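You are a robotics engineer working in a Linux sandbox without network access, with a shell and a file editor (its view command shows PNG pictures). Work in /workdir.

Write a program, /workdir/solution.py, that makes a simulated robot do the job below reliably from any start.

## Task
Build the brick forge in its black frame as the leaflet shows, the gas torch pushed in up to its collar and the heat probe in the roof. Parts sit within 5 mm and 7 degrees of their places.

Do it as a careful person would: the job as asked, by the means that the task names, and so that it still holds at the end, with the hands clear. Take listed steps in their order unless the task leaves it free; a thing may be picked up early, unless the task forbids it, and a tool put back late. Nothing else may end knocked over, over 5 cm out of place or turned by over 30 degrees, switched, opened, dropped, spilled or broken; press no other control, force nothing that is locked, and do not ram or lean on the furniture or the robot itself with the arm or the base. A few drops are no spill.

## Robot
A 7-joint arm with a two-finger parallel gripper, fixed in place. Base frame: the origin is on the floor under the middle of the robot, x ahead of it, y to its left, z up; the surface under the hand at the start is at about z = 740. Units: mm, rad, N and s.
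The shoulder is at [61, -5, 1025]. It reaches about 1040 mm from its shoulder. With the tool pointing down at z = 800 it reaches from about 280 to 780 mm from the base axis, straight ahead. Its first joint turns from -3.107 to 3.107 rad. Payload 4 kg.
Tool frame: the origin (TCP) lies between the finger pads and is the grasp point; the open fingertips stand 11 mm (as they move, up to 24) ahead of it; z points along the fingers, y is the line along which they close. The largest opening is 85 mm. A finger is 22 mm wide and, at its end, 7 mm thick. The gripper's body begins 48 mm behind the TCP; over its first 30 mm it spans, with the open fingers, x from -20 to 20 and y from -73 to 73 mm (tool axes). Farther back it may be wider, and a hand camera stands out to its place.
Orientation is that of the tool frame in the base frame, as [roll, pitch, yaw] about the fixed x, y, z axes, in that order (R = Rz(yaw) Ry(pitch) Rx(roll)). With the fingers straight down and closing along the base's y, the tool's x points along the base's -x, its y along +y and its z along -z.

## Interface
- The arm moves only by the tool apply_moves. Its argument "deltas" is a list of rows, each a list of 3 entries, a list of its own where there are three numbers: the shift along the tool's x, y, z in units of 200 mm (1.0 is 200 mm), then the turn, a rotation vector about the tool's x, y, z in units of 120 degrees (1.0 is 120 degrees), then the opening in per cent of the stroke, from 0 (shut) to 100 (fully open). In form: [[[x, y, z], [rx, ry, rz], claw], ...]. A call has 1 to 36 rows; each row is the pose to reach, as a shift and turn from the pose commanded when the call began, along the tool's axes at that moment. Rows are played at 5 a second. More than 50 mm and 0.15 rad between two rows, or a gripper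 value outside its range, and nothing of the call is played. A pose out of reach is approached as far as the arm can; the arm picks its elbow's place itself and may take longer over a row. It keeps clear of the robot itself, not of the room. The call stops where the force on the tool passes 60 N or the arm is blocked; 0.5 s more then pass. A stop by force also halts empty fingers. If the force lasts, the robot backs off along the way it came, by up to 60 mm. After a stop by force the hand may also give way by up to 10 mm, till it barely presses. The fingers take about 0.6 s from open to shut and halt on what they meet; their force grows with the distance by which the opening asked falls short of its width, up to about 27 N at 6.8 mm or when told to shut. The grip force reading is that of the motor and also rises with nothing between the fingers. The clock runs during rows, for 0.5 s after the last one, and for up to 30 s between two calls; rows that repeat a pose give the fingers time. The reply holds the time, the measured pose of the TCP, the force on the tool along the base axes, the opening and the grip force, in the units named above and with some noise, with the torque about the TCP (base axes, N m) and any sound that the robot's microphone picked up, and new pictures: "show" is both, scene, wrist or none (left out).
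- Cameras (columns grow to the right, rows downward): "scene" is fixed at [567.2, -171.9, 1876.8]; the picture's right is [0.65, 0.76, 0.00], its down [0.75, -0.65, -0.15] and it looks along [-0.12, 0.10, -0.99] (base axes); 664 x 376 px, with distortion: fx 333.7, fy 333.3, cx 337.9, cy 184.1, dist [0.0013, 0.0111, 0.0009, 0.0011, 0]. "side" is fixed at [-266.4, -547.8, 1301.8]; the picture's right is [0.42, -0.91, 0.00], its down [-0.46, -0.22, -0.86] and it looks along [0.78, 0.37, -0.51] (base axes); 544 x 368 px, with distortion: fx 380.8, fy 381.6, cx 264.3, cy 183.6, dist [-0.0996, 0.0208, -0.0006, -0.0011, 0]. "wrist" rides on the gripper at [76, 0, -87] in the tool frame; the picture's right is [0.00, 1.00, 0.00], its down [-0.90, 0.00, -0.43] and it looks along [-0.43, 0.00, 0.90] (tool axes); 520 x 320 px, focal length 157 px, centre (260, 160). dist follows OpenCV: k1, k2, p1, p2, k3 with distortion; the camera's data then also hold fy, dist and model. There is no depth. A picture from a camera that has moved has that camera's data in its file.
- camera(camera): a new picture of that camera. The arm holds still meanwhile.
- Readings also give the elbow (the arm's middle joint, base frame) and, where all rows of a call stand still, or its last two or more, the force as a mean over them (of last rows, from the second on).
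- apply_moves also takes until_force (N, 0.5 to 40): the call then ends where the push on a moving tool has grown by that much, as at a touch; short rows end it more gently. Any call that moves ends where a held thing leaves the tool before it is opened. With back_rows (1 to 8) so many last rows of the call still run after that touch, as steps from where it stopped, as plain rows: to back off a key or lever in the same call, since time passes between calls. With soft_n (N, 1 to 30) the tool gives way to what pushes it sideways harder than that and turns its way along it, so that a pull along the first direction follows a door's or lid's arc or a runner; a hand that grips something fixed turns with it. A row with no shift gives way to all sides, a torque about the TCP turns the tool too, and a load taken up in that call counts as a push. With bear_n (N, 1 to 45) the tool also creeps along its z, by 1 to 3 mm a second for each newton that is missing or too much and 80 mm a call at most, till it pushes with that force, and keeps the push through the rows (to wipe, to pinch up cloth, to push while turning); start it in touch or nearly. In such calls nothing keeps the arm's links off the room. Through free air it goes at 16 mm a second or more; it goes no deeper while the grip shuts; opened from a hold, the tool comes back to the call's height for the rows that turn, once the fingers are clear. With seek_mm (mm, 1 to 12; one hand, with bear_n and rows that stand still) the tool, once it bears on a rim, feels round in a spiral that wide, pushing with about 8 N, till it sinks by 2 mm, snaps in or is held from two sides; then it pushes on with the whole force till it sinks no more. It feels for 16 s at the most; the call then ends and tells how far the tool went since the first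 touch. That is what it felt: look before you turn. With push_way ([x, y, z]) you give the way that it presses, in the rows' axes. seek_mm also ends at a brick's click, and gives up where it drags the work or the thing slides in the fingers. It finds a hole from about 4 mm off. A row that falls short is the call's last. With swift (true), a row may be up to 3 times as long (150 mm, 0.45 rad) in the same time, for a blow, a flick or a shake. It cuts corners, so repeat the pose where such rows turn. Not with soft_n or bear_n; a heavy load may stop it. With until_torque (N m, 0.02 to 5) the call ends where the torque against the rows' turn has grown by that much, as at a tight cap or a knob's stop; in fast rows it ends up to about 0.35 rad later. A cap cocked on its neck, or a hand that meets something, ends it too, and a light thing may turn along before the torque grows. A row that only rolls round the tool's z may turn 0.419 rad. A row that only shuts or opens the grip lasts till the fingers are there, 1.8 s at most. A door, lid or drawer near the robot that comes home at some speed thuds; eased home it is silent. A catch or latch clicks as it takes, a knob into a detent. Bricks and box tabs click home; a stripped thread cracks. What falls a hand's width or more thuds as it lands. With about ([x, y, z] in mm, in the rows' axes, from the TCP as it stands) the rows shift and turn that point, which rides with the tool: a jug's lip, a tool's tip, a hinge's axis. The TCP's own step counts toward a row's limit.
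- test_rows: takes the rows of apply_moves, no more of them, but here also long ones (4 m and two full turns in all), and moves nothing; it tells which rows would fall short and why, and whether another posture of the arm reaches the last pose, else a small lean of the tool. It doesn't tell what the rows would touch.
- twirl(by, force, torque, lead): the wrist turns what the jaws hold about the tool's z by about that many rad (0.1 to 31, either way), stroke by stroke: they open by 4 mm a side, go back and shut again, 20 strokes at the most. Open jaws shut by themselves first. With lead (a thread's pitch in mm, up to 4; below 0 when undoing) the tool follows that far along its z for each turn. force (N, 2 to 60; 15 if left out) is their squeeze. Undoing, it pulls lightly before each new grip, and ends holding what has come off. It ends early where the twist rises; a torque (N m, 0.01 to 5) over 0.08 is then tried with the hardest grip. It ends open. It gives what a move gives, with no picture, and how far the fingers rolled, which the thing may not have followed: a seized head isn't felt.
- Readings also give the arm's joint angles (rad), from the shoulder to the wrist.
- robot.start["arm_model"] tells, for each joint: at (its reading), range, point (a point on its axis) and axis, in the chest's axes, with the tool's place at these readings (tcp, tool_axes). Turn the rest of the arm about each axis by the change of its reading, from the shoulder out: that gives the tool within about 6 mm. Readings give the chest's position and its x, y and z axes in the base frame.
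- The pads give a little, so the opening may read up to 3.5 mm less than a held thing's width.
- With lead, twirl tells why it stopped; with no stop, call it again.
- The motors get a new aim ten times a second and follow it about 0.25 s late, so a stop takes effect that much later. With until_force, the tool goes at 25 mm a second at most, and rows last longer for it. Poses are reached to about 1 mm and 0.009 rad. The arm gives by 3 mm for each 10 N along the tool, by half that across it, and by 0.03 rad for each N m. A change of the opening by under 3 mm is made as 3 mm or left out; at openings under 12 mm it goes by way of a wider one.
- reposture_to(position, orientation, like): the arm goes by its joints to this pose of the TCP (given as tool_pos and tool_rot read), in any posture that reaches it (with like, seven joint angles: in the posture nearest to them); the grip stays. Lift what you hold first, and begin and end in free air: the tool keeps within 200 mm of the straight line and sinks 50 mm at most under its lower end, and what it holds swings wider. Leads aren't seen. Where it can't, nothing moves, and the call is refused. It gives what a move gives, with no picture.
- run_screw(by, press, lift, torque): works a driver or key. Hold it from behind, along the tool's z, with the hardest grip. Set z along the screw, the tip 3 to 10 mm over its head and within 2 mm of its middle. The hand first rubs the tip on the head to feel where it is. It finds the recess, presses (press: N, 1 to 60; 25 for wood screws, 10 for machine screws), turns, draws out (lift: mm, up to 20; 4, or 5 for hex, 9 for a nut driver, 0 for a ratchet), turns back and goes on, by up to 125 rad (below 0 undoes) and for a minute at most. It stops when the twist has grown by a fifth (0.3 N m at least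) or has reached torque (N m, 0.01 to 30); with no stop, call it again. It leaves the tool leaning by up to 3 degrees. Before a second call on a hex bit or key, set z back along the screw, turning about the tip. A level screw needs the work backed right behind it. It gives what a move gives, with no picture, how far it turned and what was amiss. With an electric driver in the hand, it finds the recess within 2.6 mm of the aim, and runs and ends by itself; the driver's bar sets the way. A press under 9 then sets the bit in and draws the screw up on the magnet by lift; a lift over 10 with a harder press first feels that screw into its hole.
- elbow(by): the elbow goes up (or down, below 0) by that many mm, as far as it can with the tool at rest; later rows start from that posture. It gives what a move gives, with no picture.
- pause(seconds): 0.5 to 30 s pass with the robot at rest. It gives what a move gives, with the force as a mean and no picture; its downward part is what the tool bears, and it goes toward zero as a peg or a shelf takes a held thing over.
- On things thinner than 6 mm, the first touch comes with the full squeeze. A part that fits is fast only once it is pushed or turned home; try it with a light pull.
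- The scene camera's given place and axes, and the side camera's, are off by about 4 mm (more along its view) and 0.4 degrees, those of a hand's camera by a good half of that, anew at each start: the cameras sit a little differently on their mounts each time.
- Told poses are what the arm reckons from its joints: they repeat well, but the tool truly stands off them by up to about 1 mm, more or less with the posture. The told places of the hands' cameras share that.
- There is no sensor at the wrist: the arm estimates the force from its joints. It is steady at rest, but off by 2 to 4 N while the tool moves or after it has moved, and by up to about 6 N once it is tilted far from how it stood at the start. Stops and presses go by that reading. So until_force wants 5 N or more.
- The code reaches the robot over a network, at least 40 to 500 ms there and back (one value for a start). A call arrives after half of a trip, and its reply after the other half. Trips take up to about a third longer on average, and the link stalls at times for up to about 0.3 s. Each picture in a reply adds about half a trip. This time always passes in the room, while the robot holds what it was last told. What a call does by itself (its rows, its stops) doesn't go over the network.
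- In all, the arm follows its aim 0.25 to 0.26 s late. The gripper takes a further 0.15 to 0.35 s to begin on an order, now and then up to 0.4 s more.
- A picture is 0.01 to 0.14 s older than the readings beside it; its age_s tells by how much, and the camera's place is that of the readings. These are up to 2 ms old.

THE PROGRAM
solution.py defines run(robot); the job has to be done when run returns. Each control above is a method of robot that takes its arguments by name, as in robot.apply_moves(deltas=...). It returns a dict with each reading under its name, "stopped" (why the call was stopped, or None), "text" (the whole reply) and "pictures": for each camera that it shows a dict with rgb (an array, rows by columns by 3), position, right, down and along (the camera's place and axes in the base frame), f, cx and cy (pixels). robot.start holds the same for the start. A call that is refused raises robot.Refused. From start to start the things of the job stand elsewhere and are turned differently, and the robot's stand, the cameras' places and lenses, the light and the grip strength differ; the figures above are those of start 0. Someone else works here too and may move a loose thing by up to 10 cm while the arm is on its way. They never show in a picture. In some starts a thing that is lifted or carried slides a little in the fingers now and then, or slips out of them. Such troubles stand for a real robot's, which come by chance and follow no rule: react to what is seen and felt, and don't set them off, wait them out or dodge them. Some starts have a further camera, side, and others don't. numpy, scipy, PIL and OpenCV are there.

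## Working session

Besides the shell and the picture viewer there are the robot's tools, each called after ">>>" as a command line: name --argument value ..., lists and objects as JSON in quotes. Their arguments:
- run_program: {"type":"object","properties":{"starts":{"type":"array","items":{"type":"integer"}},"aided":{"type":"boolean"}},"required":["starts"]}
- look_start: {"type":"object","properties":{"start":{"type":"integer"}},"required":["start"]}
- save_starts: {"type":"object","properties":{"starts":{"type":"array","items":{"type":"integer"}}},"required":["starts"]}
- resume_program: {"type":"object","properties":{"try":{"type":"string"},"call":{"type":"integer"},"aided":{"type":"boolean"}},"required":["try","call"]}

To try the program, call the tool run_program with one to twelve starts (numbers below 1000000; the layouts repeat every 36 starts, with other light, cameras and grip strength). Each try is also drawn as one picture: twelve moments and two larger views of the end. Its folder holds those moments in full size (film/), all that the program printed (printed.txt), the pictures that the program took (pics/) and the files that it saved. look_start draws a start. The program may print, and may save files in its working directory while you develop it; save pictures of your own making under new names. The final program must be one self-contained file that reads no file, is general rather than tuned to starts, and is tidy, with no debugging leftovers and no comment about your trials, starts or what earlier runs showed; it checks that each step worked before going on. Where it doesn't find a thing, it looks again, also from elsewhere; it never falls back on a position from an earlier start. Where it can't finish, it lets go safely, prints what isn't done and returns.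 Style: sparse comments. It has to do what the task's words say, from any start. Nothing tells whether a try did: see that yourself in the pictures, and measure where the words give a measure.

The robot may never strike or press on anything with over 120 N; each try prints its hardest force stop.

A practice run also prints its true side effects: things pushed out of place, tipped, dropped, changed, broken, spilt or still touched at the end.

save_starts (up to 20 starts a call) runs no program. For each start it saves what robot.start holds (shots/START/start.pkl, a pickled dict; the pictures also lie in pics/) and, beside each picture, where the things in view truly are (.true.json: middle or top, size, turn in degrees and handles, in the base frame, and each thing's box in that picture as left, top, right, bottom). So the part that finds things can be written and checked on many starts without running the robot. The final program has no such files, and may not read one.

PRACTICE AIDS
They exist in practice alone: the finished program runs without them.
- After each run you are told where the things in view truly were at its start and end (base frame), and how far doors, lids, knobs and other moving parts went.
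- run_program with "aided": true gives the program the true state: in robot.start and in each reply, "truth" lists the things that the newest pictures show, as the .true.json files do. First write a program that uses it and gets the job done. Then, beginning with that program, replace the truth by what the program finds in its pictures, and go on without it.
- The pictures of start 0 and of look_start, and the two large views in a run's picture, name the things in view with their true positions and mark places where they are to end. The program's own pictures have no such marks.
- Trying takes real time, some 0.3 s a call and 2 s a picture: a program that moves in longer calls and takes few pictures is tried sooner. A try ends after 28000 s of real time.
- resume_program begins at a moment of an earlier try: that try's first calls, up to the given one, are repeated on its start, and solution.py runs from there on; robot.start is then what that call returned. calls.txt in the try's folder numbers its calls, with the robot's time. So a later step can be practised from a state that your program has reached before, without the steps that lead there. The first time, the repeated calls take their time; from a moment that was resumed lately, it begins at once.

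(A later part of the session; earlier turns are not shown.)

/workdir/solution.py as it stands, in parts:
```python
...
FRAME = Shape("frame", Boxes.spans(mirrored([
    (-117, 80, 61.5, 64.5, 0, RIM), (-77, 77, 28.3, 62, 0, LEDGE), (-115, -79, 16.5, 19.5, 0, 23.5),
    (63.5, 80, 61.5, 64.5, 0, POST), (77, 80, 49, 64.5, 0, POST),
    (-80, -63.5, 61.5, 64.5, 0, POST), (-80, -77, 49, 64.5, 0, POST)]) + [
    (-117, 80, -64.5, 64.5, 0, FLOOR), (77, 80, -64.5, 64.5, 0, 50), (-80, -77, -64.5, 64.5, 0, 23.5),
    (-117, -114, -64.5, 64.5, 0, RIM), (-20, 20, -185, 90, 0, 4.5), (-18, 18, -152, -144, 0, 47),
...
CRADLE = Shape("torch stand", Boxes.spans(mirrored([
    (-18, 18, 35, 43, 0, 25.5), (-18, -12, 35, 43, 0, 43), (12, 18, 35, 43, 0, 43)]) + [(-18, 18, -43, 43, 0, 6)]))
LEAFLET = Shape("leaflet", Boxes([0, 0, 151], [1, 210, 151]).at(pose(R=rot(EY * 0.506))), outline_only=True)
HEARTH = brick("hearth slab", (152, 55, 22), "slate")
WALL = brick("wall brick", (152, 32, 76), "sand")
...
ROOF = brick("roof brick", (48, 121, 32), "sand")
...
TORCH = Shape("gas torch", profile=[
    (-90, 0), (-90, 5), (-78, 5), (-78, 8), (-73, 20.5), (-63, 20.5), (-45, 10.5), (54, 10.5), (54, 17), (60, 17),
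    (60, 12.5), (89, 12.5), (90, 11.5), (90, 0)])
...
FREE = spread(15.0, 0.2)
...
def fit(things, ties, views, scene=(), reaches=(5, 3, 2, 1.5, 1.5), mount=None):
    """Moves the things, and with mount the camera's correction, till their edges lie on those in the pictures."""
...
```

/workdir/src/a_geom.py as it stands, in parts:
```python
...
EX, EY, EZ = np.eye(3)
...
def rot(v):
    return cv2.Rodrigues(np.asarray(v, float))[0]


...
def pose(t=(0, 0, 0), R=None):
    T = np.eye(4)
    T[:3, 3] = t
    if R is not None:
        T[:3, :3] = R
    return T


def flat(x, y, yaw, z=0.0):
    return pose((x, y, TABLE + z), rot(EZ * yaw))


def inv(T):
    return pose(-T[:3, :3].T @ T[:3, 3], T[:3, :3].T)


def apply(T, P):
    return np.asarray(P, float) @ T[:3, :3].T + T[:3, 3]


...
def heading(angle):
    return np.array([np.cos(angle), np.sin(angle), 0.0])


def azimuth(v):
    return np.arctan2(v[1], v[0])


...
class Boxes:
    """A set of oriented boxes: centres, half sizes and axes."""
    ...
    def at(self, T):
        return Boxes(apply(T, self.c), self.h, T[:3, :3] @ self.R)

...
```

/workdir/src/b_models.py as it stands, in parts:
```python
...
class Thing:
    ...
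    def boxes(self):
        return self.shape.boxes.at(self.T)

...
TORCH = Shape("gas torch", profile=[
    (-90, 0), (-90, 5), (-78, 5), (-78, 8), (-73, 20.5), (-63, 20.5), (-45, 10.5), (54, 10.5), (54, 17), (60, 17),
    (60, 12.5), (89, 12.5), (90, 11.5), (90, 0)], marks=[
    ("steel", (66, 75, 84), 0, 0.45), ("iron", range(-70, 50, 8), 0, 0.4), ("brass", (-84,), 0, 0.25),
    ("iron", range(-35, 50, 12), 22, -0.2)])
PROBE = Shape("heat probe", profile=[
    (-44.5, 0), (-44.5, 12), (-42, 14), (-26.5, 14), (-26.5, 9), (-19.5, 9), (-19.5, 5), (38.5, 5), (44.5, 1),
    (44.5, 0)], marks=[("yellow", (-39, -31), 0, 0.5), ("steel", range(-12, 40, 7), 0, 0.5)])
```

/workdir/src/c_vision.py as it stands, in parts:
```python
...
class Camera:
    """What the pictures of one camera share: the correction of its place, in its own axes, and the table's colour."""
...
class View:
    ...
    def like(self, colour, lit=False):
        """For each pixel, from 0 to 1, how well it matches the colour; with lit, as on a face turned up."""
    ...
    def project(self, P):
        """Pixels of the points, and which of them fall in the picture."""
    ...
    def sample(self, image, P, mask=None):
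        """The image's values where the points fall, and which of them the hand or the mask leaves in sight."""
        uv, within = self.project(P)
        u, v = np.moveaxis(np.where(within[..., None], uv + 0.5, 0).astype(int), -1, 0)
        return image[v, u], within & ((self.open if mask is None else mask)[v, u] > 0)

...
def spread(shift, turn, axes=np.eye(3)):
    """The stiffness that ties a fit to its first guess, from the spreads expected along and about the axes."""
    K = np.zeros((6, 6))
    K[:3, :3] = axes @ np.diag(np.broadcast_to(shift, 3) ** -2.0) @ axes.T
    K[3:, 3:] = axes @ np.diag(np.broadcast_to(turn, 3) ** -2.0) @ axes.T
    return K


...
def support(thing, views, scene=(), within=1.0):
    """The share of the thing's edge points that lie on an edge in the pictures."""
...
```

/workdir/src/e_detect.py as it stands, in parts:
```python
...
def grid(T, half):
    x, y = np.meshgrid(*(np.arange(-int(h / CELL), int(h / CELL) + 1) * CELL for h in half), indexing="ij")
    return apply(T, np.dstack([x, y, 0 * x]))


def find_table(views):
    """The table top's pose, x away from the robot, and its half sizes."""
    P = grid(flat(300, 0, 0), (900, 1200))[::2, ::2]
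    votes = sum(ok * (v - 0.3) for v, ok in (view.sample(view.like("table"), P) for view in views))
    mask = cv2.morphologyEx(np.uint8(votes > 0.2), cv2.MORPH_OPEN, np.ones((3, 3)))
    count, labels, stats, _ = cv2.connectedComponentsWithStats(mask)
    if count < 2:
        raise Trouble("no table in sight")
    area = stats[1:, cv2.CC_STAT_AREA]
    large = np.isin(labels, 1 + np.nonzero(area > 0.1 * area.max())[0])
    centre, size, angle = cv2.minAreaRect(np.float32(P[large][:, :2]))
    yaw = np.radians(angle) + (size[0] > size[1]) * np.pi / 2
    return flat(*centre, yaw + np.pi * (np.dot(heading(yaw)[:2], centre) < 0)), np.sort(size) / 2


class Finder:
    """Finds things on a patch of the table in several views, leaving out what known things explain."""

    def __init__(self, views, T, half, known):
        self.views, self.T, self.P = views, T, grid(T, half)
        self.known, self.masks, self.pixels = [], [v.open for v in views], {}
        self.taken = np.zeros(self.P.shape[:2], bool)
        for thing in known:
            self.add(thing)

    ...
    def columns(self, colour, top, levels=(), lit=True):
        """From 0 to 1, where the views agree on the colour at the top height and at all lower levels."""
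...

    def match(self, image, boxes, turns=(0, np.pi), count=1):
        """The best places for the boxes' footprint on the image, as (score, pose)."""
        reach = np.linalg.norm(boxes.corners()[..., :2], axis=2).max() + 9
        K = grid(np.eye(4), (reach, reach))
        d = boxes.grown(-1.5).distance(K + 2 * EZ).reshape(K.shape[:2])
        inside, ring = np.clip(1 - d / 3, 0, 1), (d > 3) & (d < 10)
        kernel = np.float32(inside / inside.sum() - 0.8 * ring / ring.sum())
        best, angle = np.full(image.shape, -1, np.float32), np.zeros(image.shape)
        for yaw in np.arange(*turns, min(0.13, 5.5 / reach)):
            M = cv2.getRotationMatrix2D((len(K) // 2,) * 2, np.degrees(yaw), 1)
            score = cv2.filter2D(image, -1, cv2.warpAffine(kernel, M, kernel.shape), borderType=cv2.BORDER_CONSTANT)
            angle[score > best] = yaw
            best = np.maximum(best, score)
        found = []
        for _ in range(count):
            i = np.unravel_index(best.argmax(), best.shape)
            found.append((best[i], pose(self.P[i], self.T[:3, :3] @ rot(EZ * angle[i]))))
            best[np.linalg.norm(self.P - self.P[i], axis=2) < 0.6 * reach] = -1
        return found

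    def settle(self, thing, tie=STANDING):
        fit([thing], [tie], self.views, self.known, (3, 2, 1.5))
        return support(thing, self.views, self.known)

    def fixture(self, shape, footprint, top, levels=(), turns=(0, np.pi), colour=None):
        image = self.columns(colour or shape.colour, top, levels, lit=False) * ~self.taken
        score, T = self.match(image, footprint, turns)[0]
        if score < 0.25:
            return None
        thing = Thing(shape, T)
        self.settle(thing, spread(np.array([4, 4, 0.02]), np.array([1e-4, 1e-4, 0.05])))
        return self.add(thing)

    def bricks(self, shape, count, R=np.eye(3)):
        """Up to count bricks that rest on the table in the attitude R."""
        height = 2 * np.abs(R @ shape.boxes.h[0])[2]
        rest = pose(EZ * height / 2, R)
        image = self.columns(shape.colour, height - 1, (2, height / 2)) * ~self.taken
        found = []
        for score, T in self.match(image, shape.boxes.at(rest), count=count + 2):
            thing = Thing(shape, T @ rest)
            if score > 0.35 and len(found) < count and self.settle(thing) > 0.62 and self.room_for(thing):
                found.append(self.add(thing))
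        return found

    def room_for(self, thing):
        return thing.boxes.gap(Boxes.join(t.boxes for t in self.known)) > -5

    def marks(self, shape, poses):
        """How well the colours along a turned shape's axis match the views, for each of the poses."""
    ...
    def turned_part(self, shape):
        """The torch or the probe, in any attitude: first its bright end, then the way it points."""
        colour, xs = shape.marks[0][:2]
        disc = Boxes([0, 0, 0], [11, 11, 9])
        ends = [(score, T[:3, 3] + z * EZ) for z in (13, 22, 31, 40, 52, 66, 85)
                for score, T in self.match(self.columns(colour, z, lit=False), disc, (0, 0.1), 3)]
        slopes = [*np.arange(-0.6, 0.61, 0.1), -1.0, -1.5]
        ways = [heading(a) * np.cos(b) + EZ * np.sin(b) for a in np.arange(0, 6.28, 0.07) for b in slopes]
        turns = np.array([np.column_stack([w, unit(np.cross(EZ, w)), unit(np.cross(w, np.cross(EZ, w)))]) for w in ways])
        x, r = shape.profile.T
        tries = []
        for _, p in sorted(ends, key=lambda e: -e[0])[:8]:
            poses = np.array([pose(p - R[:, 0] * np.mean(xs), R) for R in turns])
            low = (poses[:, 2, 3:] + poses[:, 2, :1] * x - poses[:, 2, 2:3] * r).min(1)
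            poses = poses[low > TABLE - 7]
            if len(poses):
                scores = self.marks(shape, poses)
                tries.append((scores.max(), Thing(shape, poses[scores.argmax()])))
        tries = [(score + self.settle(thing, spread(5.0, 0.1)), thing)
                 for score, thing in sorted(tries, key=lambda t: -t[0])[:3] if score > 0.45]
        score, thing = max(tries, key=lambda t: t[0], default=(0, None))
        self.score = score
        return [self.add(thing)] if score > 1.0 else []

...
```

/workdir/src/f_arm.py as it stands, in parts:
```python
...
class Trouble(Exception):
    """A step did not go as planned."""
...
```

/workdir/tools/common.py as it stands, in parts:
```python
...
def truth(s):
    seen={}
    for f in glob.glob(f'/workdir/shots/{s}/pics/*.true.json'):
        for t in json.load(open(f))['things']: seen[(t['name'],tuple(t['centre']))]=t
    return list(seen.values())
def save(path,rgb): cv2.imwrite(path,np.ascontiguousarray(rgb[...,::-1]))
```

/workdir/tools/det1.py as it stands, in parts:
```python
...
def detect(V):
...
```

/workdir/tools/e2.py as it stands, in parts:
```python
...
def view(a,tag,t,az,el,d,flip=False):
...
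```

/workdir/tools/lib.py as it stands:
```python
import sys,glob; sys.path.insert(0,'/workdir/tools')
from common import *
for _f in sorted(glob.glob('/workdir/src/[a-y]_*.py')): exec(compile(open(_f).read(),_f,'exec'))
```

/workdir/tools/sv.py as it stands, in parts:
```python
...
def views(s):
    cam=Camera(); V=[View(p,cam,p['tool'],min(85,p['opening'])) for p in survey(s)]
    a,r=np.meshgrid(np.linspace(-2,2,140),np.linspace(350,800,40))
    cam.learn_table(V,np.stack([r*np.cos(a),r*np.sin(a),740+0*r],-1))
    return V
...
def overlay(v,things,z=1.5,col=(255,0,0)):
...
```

View /tmp/a.png

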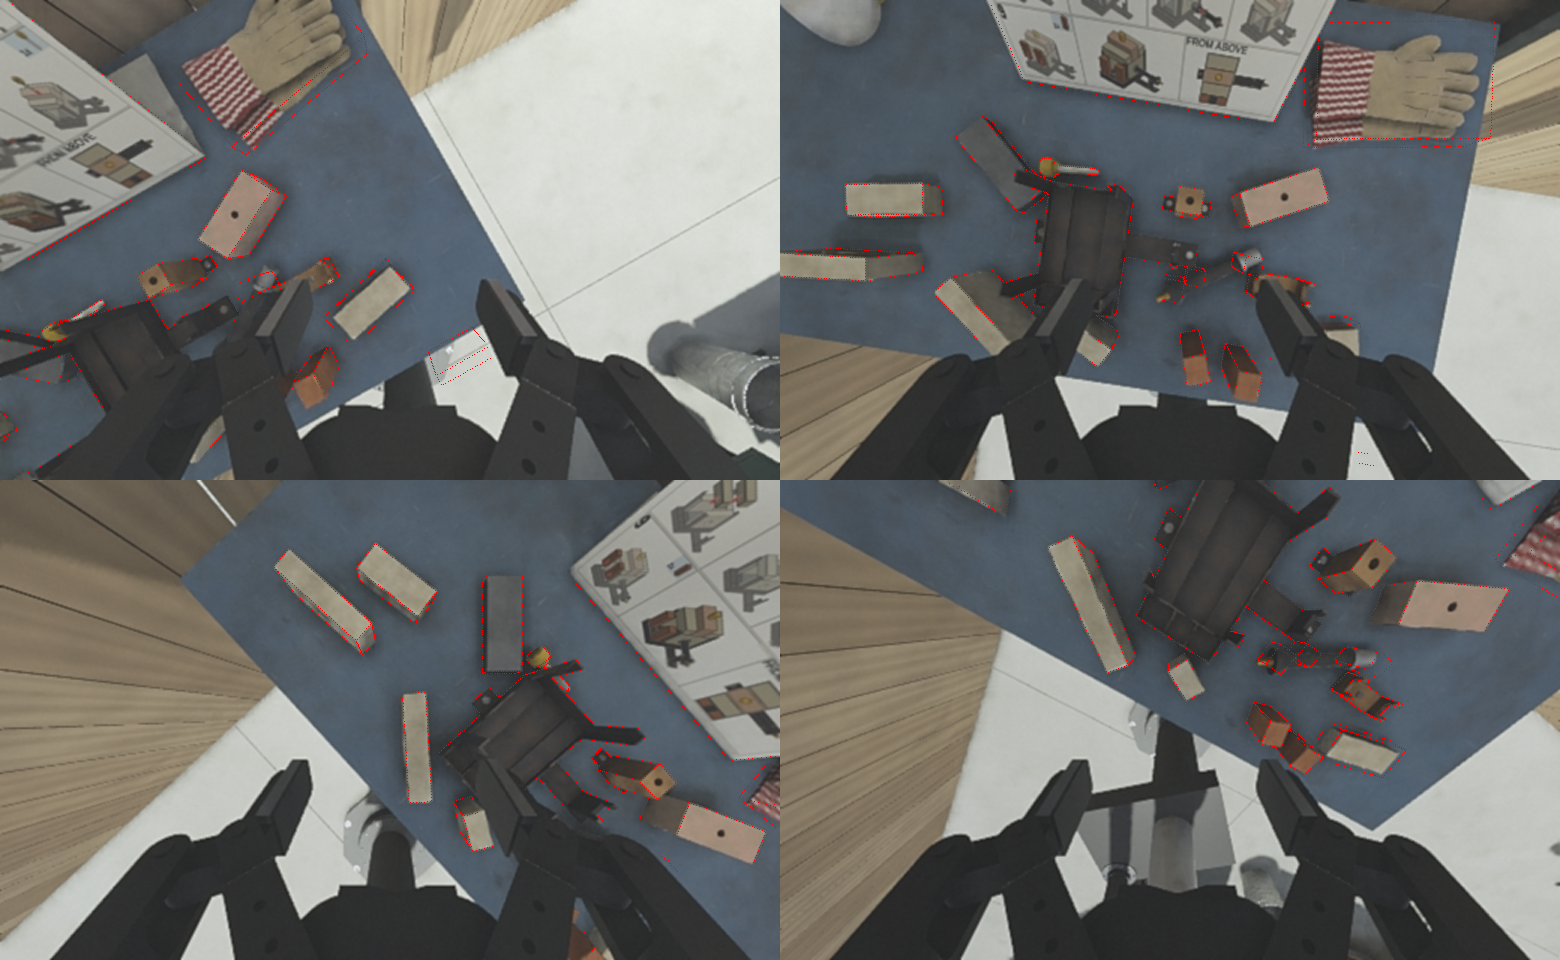

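```bash
cd /workdir/tools; cat > det2.py <<'E'
from det1 import *
s=int(sys.argv[1])
V=views(s); T,half,F,sc=detect(V)
F=Finder(V,T,half,[k for k in F.known if k.shape not in (ROOF,TORCH,CRADLE)])
rest=pose(EZ*16); im=F.columns('sand',31,(2,16))*~F.taken
for sc,P in F.match(im,ROOF.boxes.at(rest),count=4):
    t=Thing(ROOF,P@rest); print(round(sc,2),t.at.round(),F.settle(t),F.room_for(t))
disc = Boxes([0, 0, 0], [11, 11, 9])
for z in (13,22,31,40,52): print(z,[(round(float(a),2),b[:2,3].round().tolist()) for a,b in F.match(F.columns('steel',z,lit=False),disc,(0,.1),4)])
t=[t for t in truth(s) if t['name']=='gas torch'][0]; P=pose(t['centre'],rot(EZ*np.radians(t['yaw']+180)))
print(apply(P,[75,0,0]),F.marks(TORCH,np.array([P])))
for v in V:
    a,ok=v.sample(v.tone,apply(P,[[66,0,0],[75,0,0],[84,0,0],[-84,0,0]])); print((a-v.camera.table).round(2)[ok].tolist())
th=Thing(TORCH,P); print(F.settle(th,spread(5.,.1)),th.at)
E
python3 det2.py 0
```

```text
0.83 [ 198. -391.  756.] 0.7169373549883991 True
0.77 [789.  26. 756.] 0.8878281622911695 True
0.45 [ 223. -353.  756.] 0.3638344226579521 True
0.43 [ 174. -431.  756.] 0.35807860262008734 True
13 [(0.63, [-47.0, -445.0]), (0.59, [80.0, -321.0]), (0.59, [28.0, -372.0]), (0.57, [17.0, -382.0])]
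22 [(0.69, [142.0, -261.0]), (0.68, [212.0, -191.0]), (0.67, [80.0, -321.0]), (0.67, [372.0, -388.0])]
31 [(0.68, [146.0, -261.0]), (0.66, [212.0, -196.0]), (0.63, [294.0, -111.0]), (0.63, [82.0, -324.0])]
40 [(0.62, [205.0, -702.0]), (0.6, [296.0, -114.0]), (0.56, [180.0, -677.0]), (0.56, [148.0, -263.0])]
52 [(0.62, [360.0, -46.0]), (0.6, [203.0, -700.0]), (0.54, [8.0, -501.0]), (0.54, [77.0, -324.0])]
[ 373.40662319 -385.36107006  759.        ] [0.91669081]
[[0.27000001072883606, 0.2199999988079071, 0.0], [0.30000001192092896, 0.23000000417232513, 0.0], [0.25, 0.23000000417232513, -0.0]]
[[0.3499999940395355, 0.25, 0.009999999776482582], [0.3199999928474426, 0.23999999463558197, 0.0], [0.3700000047683716, 0.23999999463558197, 0.009999999776482582], [0.029999999329447746, 0.7900000214576721, 0.10999999940395355]]
[]
[[-0.20999999344348907, 0.1899999976158142, -0.009999999776482582], [0.28999999165534973, 0.20999999344348907, -0.0], [0.30000001192092896, 0.20000000298023224, -0.0], [0.09000000357627869, 0.6800000071525574, 0.07999999821186066]]
[[0.25, 0.23000000417232513, 0.009999999776482582], [0.3499999940395355, 0.2199999988079071, -0.0], [0.3700000047683716, 0.20000000298023224, -0.009999999776482582], [-0.07000000029802322, 0.7099999785423279, 0.07999999821186066]]
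0.8163934426229508 [ 389.59045381 -312.99540252  758.51515424]
```

```bash
cd /workdir; python3 - <<'E'
s=open('/workdir/src/e_detect.py').read()
a=s.index('    mask = cv2.morphologyEx(np.uint8(votes'); b=s.index('class Finder')
s=s[:a]+'''    mask = cv2.morphologyEx(np.uint8(votes > 0.2), cv2.MORPH_OPEN, np.ones((5, 5)))
    count, labels, stats, _ = cv2.connectedComponentsWithStats(mask)
    if count < 2:
        raise Trouble("no table in sight")
    area = stats[1:, cv2.CC_STAT_AREA]
    top = P[np.isin(labels, 1 + np.nonzero(area > 0.1 * area.max())[0])]
    ahead = azimuth(top.mean(0))
    frames = [flat(0, 0, ahead + turn) for turn in np.arange(-0.75, 0.75, 0.01)]
    spans = [np.percentile(apply(inv(T), top)[:, :2], [0.5, 99.5], axis=0) for T in frames]
    k = np.argmin([np.prod(high - low) for low, high in spans])
    return frames[k] @ pose([*spans[k].mean(0), 0]), (spans[k][1] - spans[k][0]) / 2


'''+s[b:]
s=s.replace("self.settle(thing) > 0.62","self.settle(thing) > 0.55")
s=s.replace("turns=(0, np.pi), count=1):","turns=(0, np.pi), count=1, rim=0.8):").replace("- 0.8 * ring","- rim * ring").replace("disc, (0, 0.1), 3)]","disc, (0, 0.1), 3, 1.6)]")
s=s.replace("    def fixture(self, shape, footprint, top, levels=(), turns=(0, np.pi), colour=None):","    def fixture(self, shape, footprint, top, levels=(), turns=(0, np.pi), colour=None):")
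s=s.replace("if score < 0.25:","if score < 0.15:")
open('/workdir/src/e_detect.py','w').write(s)
E
cd tools; python3 det1.py
```

```text
0 [1 1 1 1 1 1 0 1 1 1 2] [1.66 1.77] [0.14, 0.01] [0.03, 0.6] (179, -32, 0) (19, -125, 1) (-86, -296, 1) 2 8.9
1 [ 1  0  1  1  1  0  1  0  1 12  1] [1.83 1.41] [0.72, 0.98] [0.03, 0.3] (-331, -380, 0) (-6, -133, 1) (174, -432, 0) 2 9.0
2 [0 1 1 1 1 1 1 1 1 3 2] [1.84 1.66] [0.53, 1.23] [0.03, 0.12] (124, -40, 0) (-10, -138, -1) 2 10.2
3 [1 2 1 2 1 1 1 1 1 1 2] [1.77 1.72] [0.64, 0.32] [0.04, 1.01] (216, -32, -2) (57, -134, -1) (-57, -299, -1) 2 8.3
4 [0 1 1 1 1 1 1 1 1 2 2] [1.77 1.72] [0.61, 0.97] [0.05, 1.72] (130, 62, -4) (-20, -135, 0) (-131, -301, 0) 2 9.2
10 [  1 149   0   1   1   1   1   1   0   1   1] [1.8  1.73] [0.6, 1.61] None (141, -65, 4) (0, -133, 2) (-103, -304, 2) 6 9.2
12 [999 207   2   2   2   2   2   3   4   7   2] [1.8  1.52] [0.34, 0.3] None (144, -23, -3) (-3, -137, 1) (-111, -306, 0) 4 9.0
13 [  1   1   2   1   1   1   1   1   1 414   2] [1.85 1.06] [0.59, 1.52] [0.02, 0.45] (158, -30, 7) (5, -128, 4) (-93, -303, 4) 8 8.6
14 [2 3 2 2 2 2 1 2 2 5 2] [1.73 1.63] [0.55, 1.58] [0.04, 0.31] (141, 35, -2) (-17, -132, -1) (-130, -297, -1) 1 9.4
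19 [1 1 2 1 1 1 1 2 1 3 2] [1.86 1.73] [0.0, 0.0] [0.05, 0.03] (166, 3, -1) (3, -135, -1) (-108, -301, -1) 1 8.8
22 [1 0 0 1 1 0 1 1 1 1 2] [1.84 1.74] [0.17, 0.06] [0.05, 1.21] (91, -13, 1) (-18, -132, -1) (-130, -298, -1) 1 9.0
24 [ 0  0  1  2  1  1  1  1  1 11  2] [1.8  1.53] [0.55, 2.01] [0.05, 0.58] (140, 39, 1) (-16, -138, -1) (-130, -301, -1) 2 9.4
29 [999   2 104   2   2   1   1   1   2   8   2] [1.87 1.54] None [0.03, 0.1] (139, -3, -1) (-19, -137, 0) 4 8.1
31 [3 2 5 2 4 3 2 3 3 2 6] [1.7  1.68] [0.41, 0.47] [0.05, 1.26] (144, 77, 0) (-16, -136, 0) (-129, -301, -1) 1 8.1
34 [0 1 1 1 0 0 1 1 1 3 2] [1.69 1.7 ] [0.52, 1.18] [0.05, 0.94] (138, 3, 0) (-20, -134, 0) (-131, -300, 0) 1 7.9
```

```bash
cd /workdir/tools; cat > det3.py <<'E'
from sv import *
ims=[]
for s in (0,1,3,10,12,29):
    V=views(s); P = grid(flat(300, 0, 0), (900, 1200))[::2, ::2]
    votes = sum(ok * (v - 0.3) for v, ok in (view.sample(view.like("table"), P) for view in V))
    T,half=find_table(V)
    im=np.dstack([np.clip(votes*60+80,0,255)]*3).astype(np.uint8)
    L=np.abs(apply(inv(T),P)[...,:2])-half; im[np.abs(L.max(2))<4]=(255,0,0)
    ims.append(im[::-1,::-1])
save('/tmp/a.png',np.vstack([np.hstack(ims[:3]),np.hstack(ims[3:])]))
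E
python3 det3.py
```

```text
(no output)
```

View /tmp/a.png

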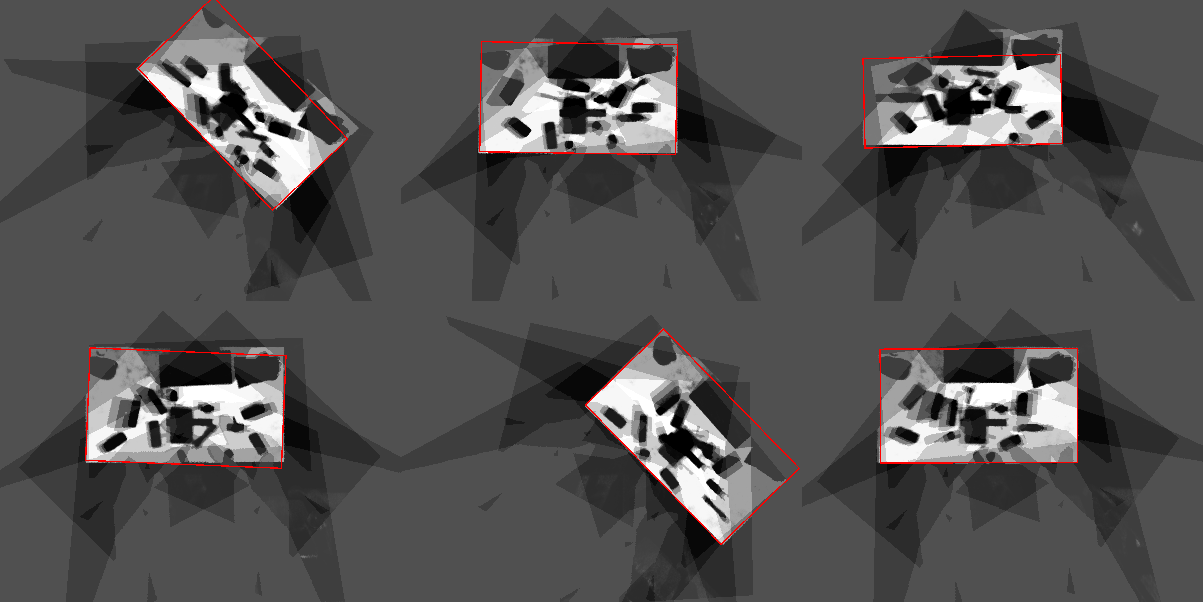

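```bash
cd /workdir; python3 - <<'E'
s=open('/workdir/src/e_detect.py').read()
a=s.index('    ahead = azimuth(top.mean(0))'); b=s.index('class Finder')
s=s[:a]+'''    centre, size, angle = cv2.minAreaRect(np.float32(top[:, :2]))
    yaw = np.radians(angle) + (size[0] > size[1]) * np.pi / 2
    return flat(*centre, yaw + np.pi * (np.dot(heading(yaw)[:2], centre) < 0)), np.sort(size) / 2


'''+s[b:]
s=s.replace("np.ones((5, 5)))\n    count, labels, stats","np.ones((3, 3)))\n    count, labels, stats")
open('/workdir/src/e_detect.py','w').write(s)
E
cd tools; cat > det2.py <<'E'
from det1 import *
for s in map(int,sys.argv[1:]):
    V=views(s); T,half=find_table(V); F=Finder(V,T,half,[])
    F.fixture(LEAFLET,Boxes([7,0,0],[7,210,5]),3,turns=(-0.5,0.5),colour='steel')
    F.fixture(FRAME,FRAME.boxes,8,turns=(0,2*np.pi))
    for sh in (WALL,HEARTH):
        h=2*sh.boxes.h[0,2]; rest=pose(EZ*h/2); im=F.columns(sh.colour,h-1,(2,h/2))*~F.taken
        for sc,P in F.match(im,sh.boxes.at(rest),count=4):
            t=Thing(sh,P@rest); print(s,sh.name,round(sc,2),t.at.round(),round(F.settle(t),2),t.at.round(),F.room_for(t))
E
python3 det2.py 10 12 29
```

```text
10 wall brick 0.75 [522. 390. 778.] 0.75 [523. 391. 778.] True
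10 wall brick 0.66 [594. 258. 778.] 0.53 [595. 259. 778.] True
10 wall brick 0.44 [573. 378. 778.] 0.57 [573. 380. 778.] True
10 wall brick 0.42 [471. 402. 778.] 0.48 [470. 402. 778.] True
10 hearth slab 0.77 [405. 270. 751.] 0.58 [405. 271. 751.] True
10 hearth slab 0.42 [459. 279. 751.] 0.4 [459. 279. 751.] True
10 hearth slab 0.39 [351. 264. 751.] 0.38 [351. 264. 751.] True
10 hearth slab 0.2 [441. 228. 751.] 0.35 [442. 228. 751.] False
12 wall brick 0.73 [ 436. -248.  778.] 0.66 [ 436. -248.  778.] True
12 wall brick 0.63 [ 574. -399.  778.] 0.49 [ 575. -398.  778.] True
12 wall brick 0.43 [ 489. -250.  778.] 0.26 [ 491. -249.  778.] True
12 wall brick 0.42 [ 383. -246.  778.] 0.41 [ 383. -246.  778.] True
12 hearth slab 0.75 [ 514. -467.  751.] 0.46 [ 515. -467.  751.] True
12 hearth slab 0.4 [ 465. -443.  751.] 0.37 [ 464. -443.  751.] False
12 hearth slab 0.38 [ 563. -490.  751.] 0.26 [ 562. -490.  751.] False
12 hearth slab 0.18 [ 455. -496.  751.] 0.25 [ 456. -496.  751.] False
29 wall brick 0.67 [567. 390. 778.] 0.48 [568. 390. 778.] True
29 wall brick 0.63 [531. 294. 778.] 0.62 [531. 293. 778.] True
29 wall brick 0.39 [618. 375. 778.] 0.21 [617. 375. 778.] True
29 wall brick 0.38 [477. 300. 778.] 0.4 [477. 301. 778.] True
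29 hearth slab 0.69 [621. 525. 751.] 0.43 [621. 525. 751.] True
29 hearth slab 0.36 [579. 561. 751.] 0.2 [579. 562. 751.] True
29 hearth slab 0.36 [663. 489. 751.] 0.22 [662. 489. 751.] True
29 hearth slab 0.17 [561. 510. 751.] 0.18 [561. 509. 751.] True
```

```bash
cd /workdir; python3 - <<'E'
s=open('/workdir/src/e_detect.py').read()
s=s.replace("if score > 0.35 and len(found) < count and self.settle(thing) > 0.55 and self.room_for(thing):","if score > 0.3 and len(found) < count and score + 0.5 * self.settle(thing) > 0.78 and self.room_for(thing):")
open('/workdir/src/e_detect.py','w').write(s)
E
cd tools; python3 det1.py
```

```text
0 [1 1 1 1 1 1 0 1 1 2 2] [1.67 1.77] [0.14, 0.01] [0.03, 0.6] (151, -38, 0) (-10, -129, 0) (-119, -297, 0) 2 7.6
1 [1 0 1 1 1 0 1 0 1 2 2] [1.83 1.53] [0.72, 0.98] [0.03, 0.3] (108, -33, -1) (-21, -136, 0) (156, -438, 0) 1 7.8
2 [0 1 1 1 1 1 1 1 1 7 2] [1.86 1.55] [0.53, 1.23] [0.03, 0.12] (118, -35, 1) (-14, -134, 0) 7 8.0
3 [1 2 1 2 1 1 1 1 1 2 3] [1.75 1.72] [0.64, 0.32] [0.04, 1.01] (132, -26, 0) (-24, -132, 0) (-133, -300, 0) 1 8.0
4 [0 1 1 1 1 1 1 1 1 1 2] [1.76 1.74] [0.61, 0.97] [0.05, 1.72] (128, 50, -4) (-21, -136, 0) (-131, -302, 0) 2 7.9
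10 [  1   0   1   1   1   1   1 290   0 225   1] [1.81 1.01] [0.61, 1.61] [0.04, 1.52] (-346, -428, 1) (-21, -135, 0) (-130, -302, 0) 6 8.0
12 [3 3 2 2 2 2 2 3 4 7 3] [1.78 1.54] [0.34, 0.3] [0.04, 1.58] (132, -25, -3) (-17, -138, 0) (-127, -303, 0) 2 7.8
13 [  1   1   1   1   0   1   1   1   1 999   2] [1.86 0.97] [0.59, 1.52] [0.02, 0.45] (136, -44, 2) (-25, -129, 0) (-136, -295, 0) 7 7.8
14 [2 3 2 2 2 2 1 2 2 5 2] [1.7 1.6] [0.55, 1.58] [0.04, 0.31] (136, 38, -1) (-20, -132, 0) (-130, -298, 0) 1 8.1
19 [1 1 2 1 1 1 1 2 1 2 2] [1.83 1.63] [0.0, 0.0] [0.05, 0.03] (138, 3, -1) (-24, -137, 0) (-134, -304, 0) 1 7.7
22 [1 0 0 1 1 0 1 1 1 1 2] [1.85 1.71] [0.18, 0.06] [0.05, 1.2] (87, -12, 2) (-21, -132, 0) (-131, -300, 0) 1 7.4
24 [0 0 1 2 1 1 1 1 1 4 1] [1.78 1.6 ] [0.55, 2.01] [0.05, 0.58] (130, 40, 2) (-22, -138, 0) (-132, -304, 0) 1 8.0
29 [1 2 2 2 2 1 1 2 2 8 2] [1.88 1.54] [0.62, 0.52] [0.03, 0.1] (137, -8, 0) (-20, -142, 0) 3 7.7
31 [3 2 5 2 4 3 2 4 3 2 6] [1.71 1.72] [0.41, 0.47] [0.05, 1.26] (136, 83, 1) (-21, -132, 0) (-130, -300, 0) 1 7.7
34 [0 1 1 0 0 0 1 1 1 3 1] [1.7 1.7] [0.52, 1.18] [0.04, 0.94] (136, 3, 0) (-21, -135, 0) (-131, -302, 0) 1 8.0
```

```bash
cd /workdir/tools; cat >> sv.py <<'E'
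def close_views():
    E=pickle.load(open('/workdir/runs/005_start29/e2.pkl','rb')); cam=Camera(); cam.mount[:]=(-0.5,-1.7,1.3,0.0035,0.005,0); cam.table=views(29)[0].camera.table
    return [View(p,cam,pose(p['tool_pos'],Rotation.from_euler('xyz',p['tool_rot']).as_matrix()),85) for p in E]
def crop(v,things,c,z=4,w=65,h=55):
    uv=v.project(np.array([c]))[0][0]; im=overlay(v,things,z)
    im=np.uint8(255*(im/255)**0.75); im=np.pad(im,((h*z,h*z),(w*z,w*z),(0,0))); u,vv=np.int32(np.clip(uv,0,[519,319])*z)
    return im[vv:vv+2*h*z,u:u+2*w*z]
E
cat > cr.py <<'E'
from sv import *
C=close_views()
t=Thing(TORCH,pose((445,-165,776),rot(EZ*np.pi/2))); c=Thing(CRADLE,flat(445,-165,0))
fit([t],[FREE],C[18:23],[],(6,4,3,2,1.5)); print(t.at,t.T[:3,0])
ims=[crop(v,[t,c],t.at,3,85,60) for v in C[18:23]]+[crop(views(4)[3],[],[445,-165,760],3,85,60)]
save('/tmp/a.png',np.vstack([np.hstack(ims[:3]),np.hstack(ims[3:])]))
E
python3 cr.py
```

```text
[ 445.62519699 -164.96567195  775.52084793] [3.88905179e-04 9.99997719e-01 2.09994170e-03]
```

View /tmp/a.png

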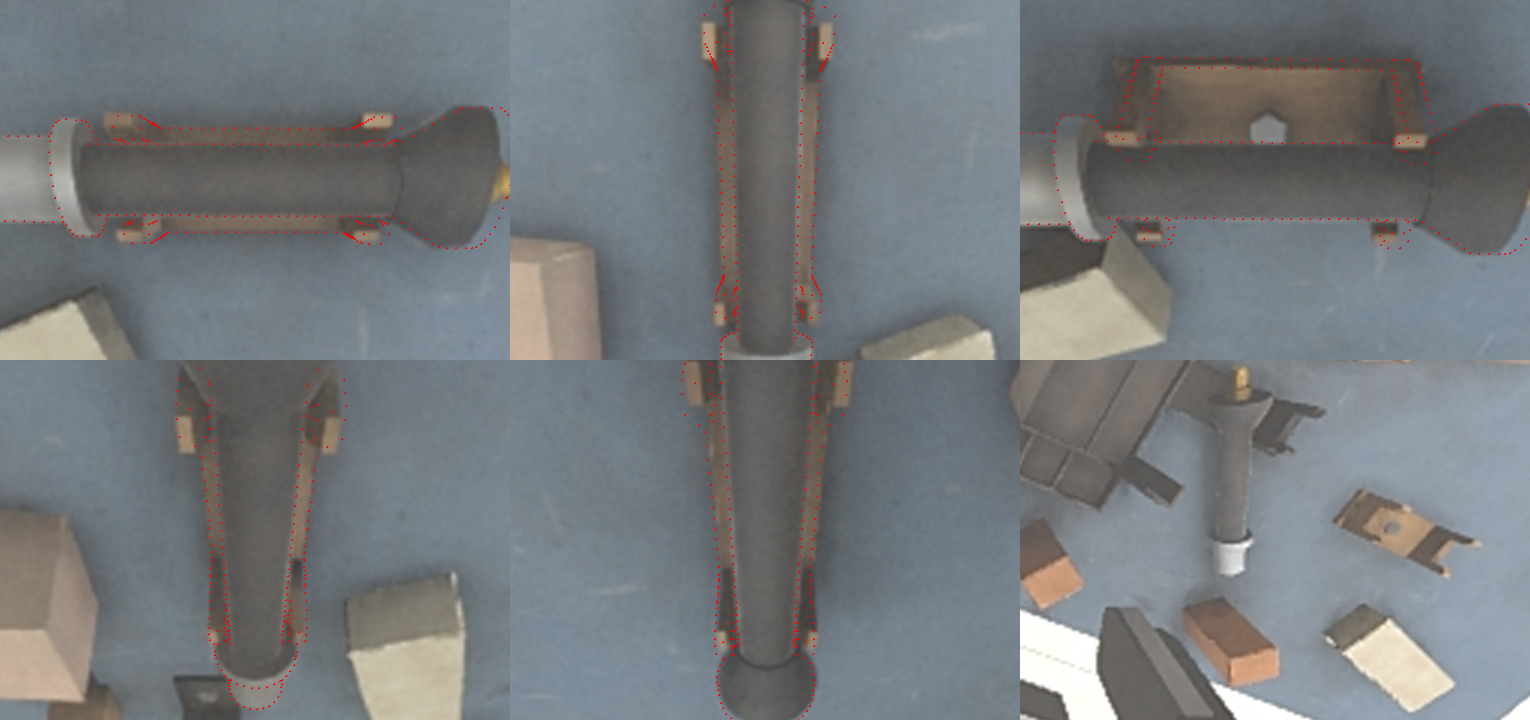

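```bash
cd /workdir/tools; sed -i 's/(-90, 0), (-90, 5), (-78, 5), (-78, 8), (-73, 20.5), (-63, 20.5), (-45, 10.5)/(-90, 0), (-90, 4), (-70, 5), (-70, 20.5), (-63, 20.5), (-45, 10.5)/' ../src/b_models.py; cat > cr.py <<'E'
from sv import *
C=close_views()
t=Thing(TORCH,pose((445,-165,776),rot(EZ*np.pi/2)))
fit([t],[FREE],C[18:23],[],(6,4,3,2,1.5)); print(t.at,t.T[:3,0])
p=Thing(PROBE,pose((632,194,750),rot(EZ*np.radians(76+90))@rot(EY*0.14)))
best=None
for a in range(0,360,10):
    q=Thing(PROBE,pose((632,194,750),rot(EZ*np.radians(a))@rot(EY*0.14))); fit([q],[FREE],C[23:26],[],(6,4,3,2,1.5)); sc=support(q,C[23:26])
    if best is None or sc>best[0]: best=(sc,q)
p=best[1]; print(best[0],p.at,p.T[:3,0])
ims=[crop(C[i],[t],apply(t.T,[x,0,0]),6,42,30) for i,x in ((18,-70),(20,-70),(18,70))]+[crop(v,[p],p.at,4,63,45) for v in C[23:26]]
save('/tmp/a.png',np.vstack([np.hstack(ims[:3]),np.hstack(ims[3:])]))
E
python3 cr.py
```

```text
[ 445.60386192 -164.88661724  775.33016404] [4.22187887e-04 9.99989038e-01 4.66330996e-03]
0.9233576642335767 [632.59629175 193.77929539 750.4351543 ] [-0.96392165  0.23393817 -0.12699604]
```

View /tmp/a.png

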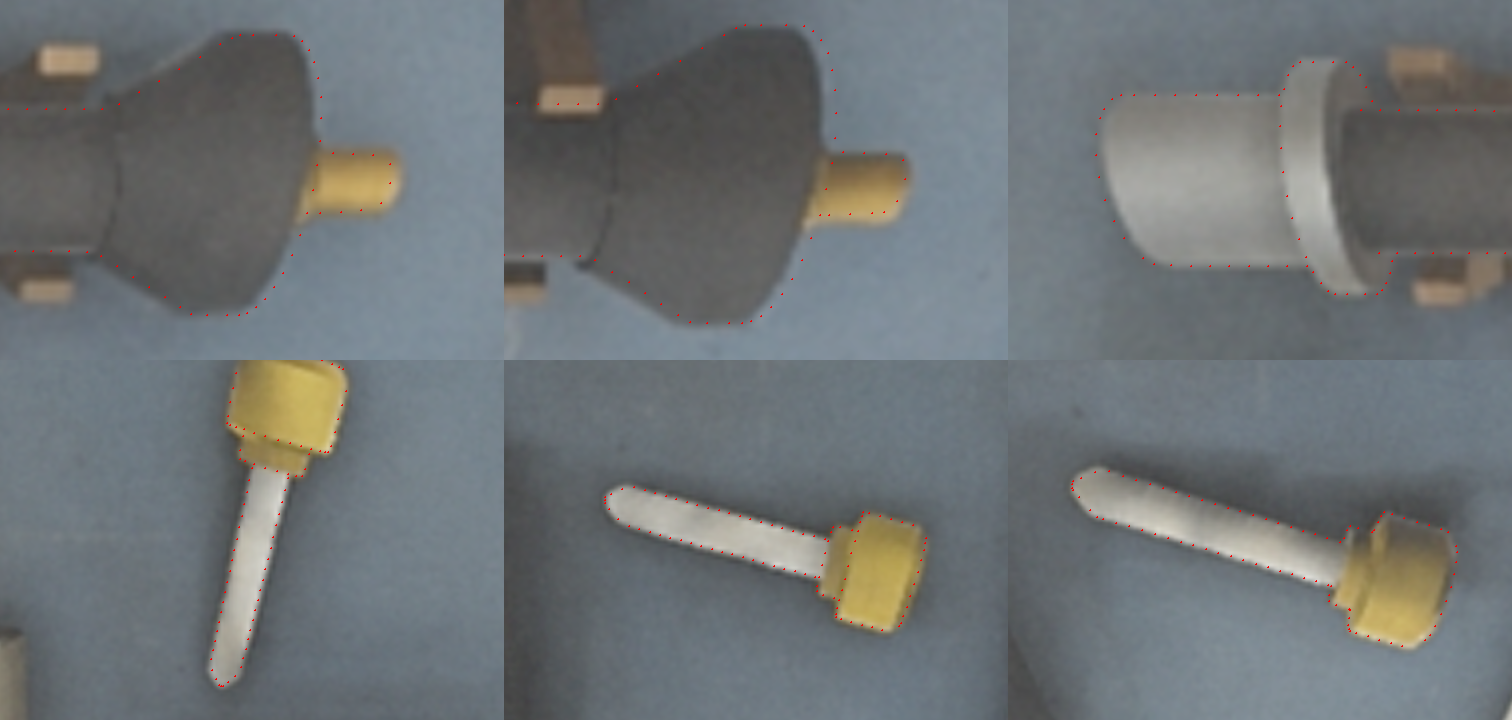

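```bash
cd /workdir/tools; sed -i 's/(-90, 4), (-70, 5), (-70, 20.5)/(-90, 5), (-68.5, 5), (-68.5, 20.5)/; s/("brass", (-84,), 0, 0.25)/("brass", (-85, -78), 0, 0.25)/; s/("iron", range(-70, 50, 8), 0, 0.4)/("iron", range(-64, 50, 8), 0, 0.4)/' ../src/b_models.py
python3 - <<'E'
s=open('/workdir/src/e_detect.py').read()
s=s.replace("        self.taken = np.zeros(self.P.shape[:2], bool)\n","        self.taken = np.pad(np.zeros(np.array(self.P.shape[:2]) - 8, bool), 4, constant_values=True)\n")
open('/workdir/src/e_detect.py','w').write(s)
E
cat > det2.py <<'E'
from det1 import *
s=int(sys.argv[1])
V=views(s); T,half,F,sc=detect(V)
F=Finder(V,T,half,[k for k in F.known if k.shape not in (TORCH,CRADLE)])
disc = Boxes([0, 0, 0], [11, 11, 9])
for z in (13,22,31,40,52): print(z,[(round(float(a),2),b[:2,3].round().tolist()) for a,b in F.match(F.columns('steel',z,lit=False),disc,(0,.1),4,1.6)])
t=[t for t in truth(s) if t['name']=='gas torch'][0]; P=pose(t['centre'],rot(EZ*np.radians(t['yaw']+180)))
print(apply(P,[75,0,0]),F.marks(TORCH,np.array([P])))
for v in V:
    a,ok=v.sample(v.tone,apply(P,[[66,0,0],[75,0,0],[84,0,0],[-84,0,0]])); print(*(a-v.camera.table).round(2)[ok])
th=Thing(TORCH,P); print(F.settle(th,spread(5.,.1)),th.at)
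ims=[crop(v,[th],th.at,4,65,45) for v in V]; ims.append(ims[0]*0)
save('/tmp/a.png',np.vstack([np.hstack(ims[:3]),np.hstack(ims[3:])]))
E
python3 det2.py 13
```

```text
13 [(0.47, [247.0, -606.0]), (0.42, [893.0, -251.0]), (0.27, [244.0, 33.0]), (0.27, [869.0, -254.0])]
22 [(0.47, [881.0, -254.0]), (0.43, [577.0, -70.0]), (0.41, [243.0, 147.0]), (0.39, [247.0, -606.0])]
31 [(0.51, [243.0, 147.0]), (0.47, [245.0, -162.0]), (0.45, [869.0, -257.0]), (0.45, [244.0, 36.0])]
40 [(0.51, [245.0, -162.0]), (0.48, [857.0, -260.0]), (0.42, [246.0, 147.0]), (0.41, [688.0, -597.0])]
52 [(0.49, [842.0, -264.0]), (0.38, [252.0, 150.0]), (0.36, [685.0, -579.0]), (0.32, [245.0, -276.0])]
[572.62203876 -70.68932535 759.        ] [0.88184077]
[0.06 0.23 0.  ] [0.07 0.24 0.  ] [0.14 0.26 0.01]
[ 0.19  0.2  -0.  ] [ 0.21  0.19 -0.  ] [ 0.15  0.21 -0.01] [-0.04  0.82  0.12]
[0.26 0.22 0.01]
[-0.68  0.22 -0.01] [0.09 0.25 0.01] [ 0.32  0.23 -0.  ] [-0.07  0.82  0.12]
[0.15 0.28 0.  ] [0.16 0.26 0.01] [0.17 0.25 0.  ] [0.2  0.74 0.1 ]
0.8852173913043478 [499.93496237 -85.12570913 758.64307512]
```

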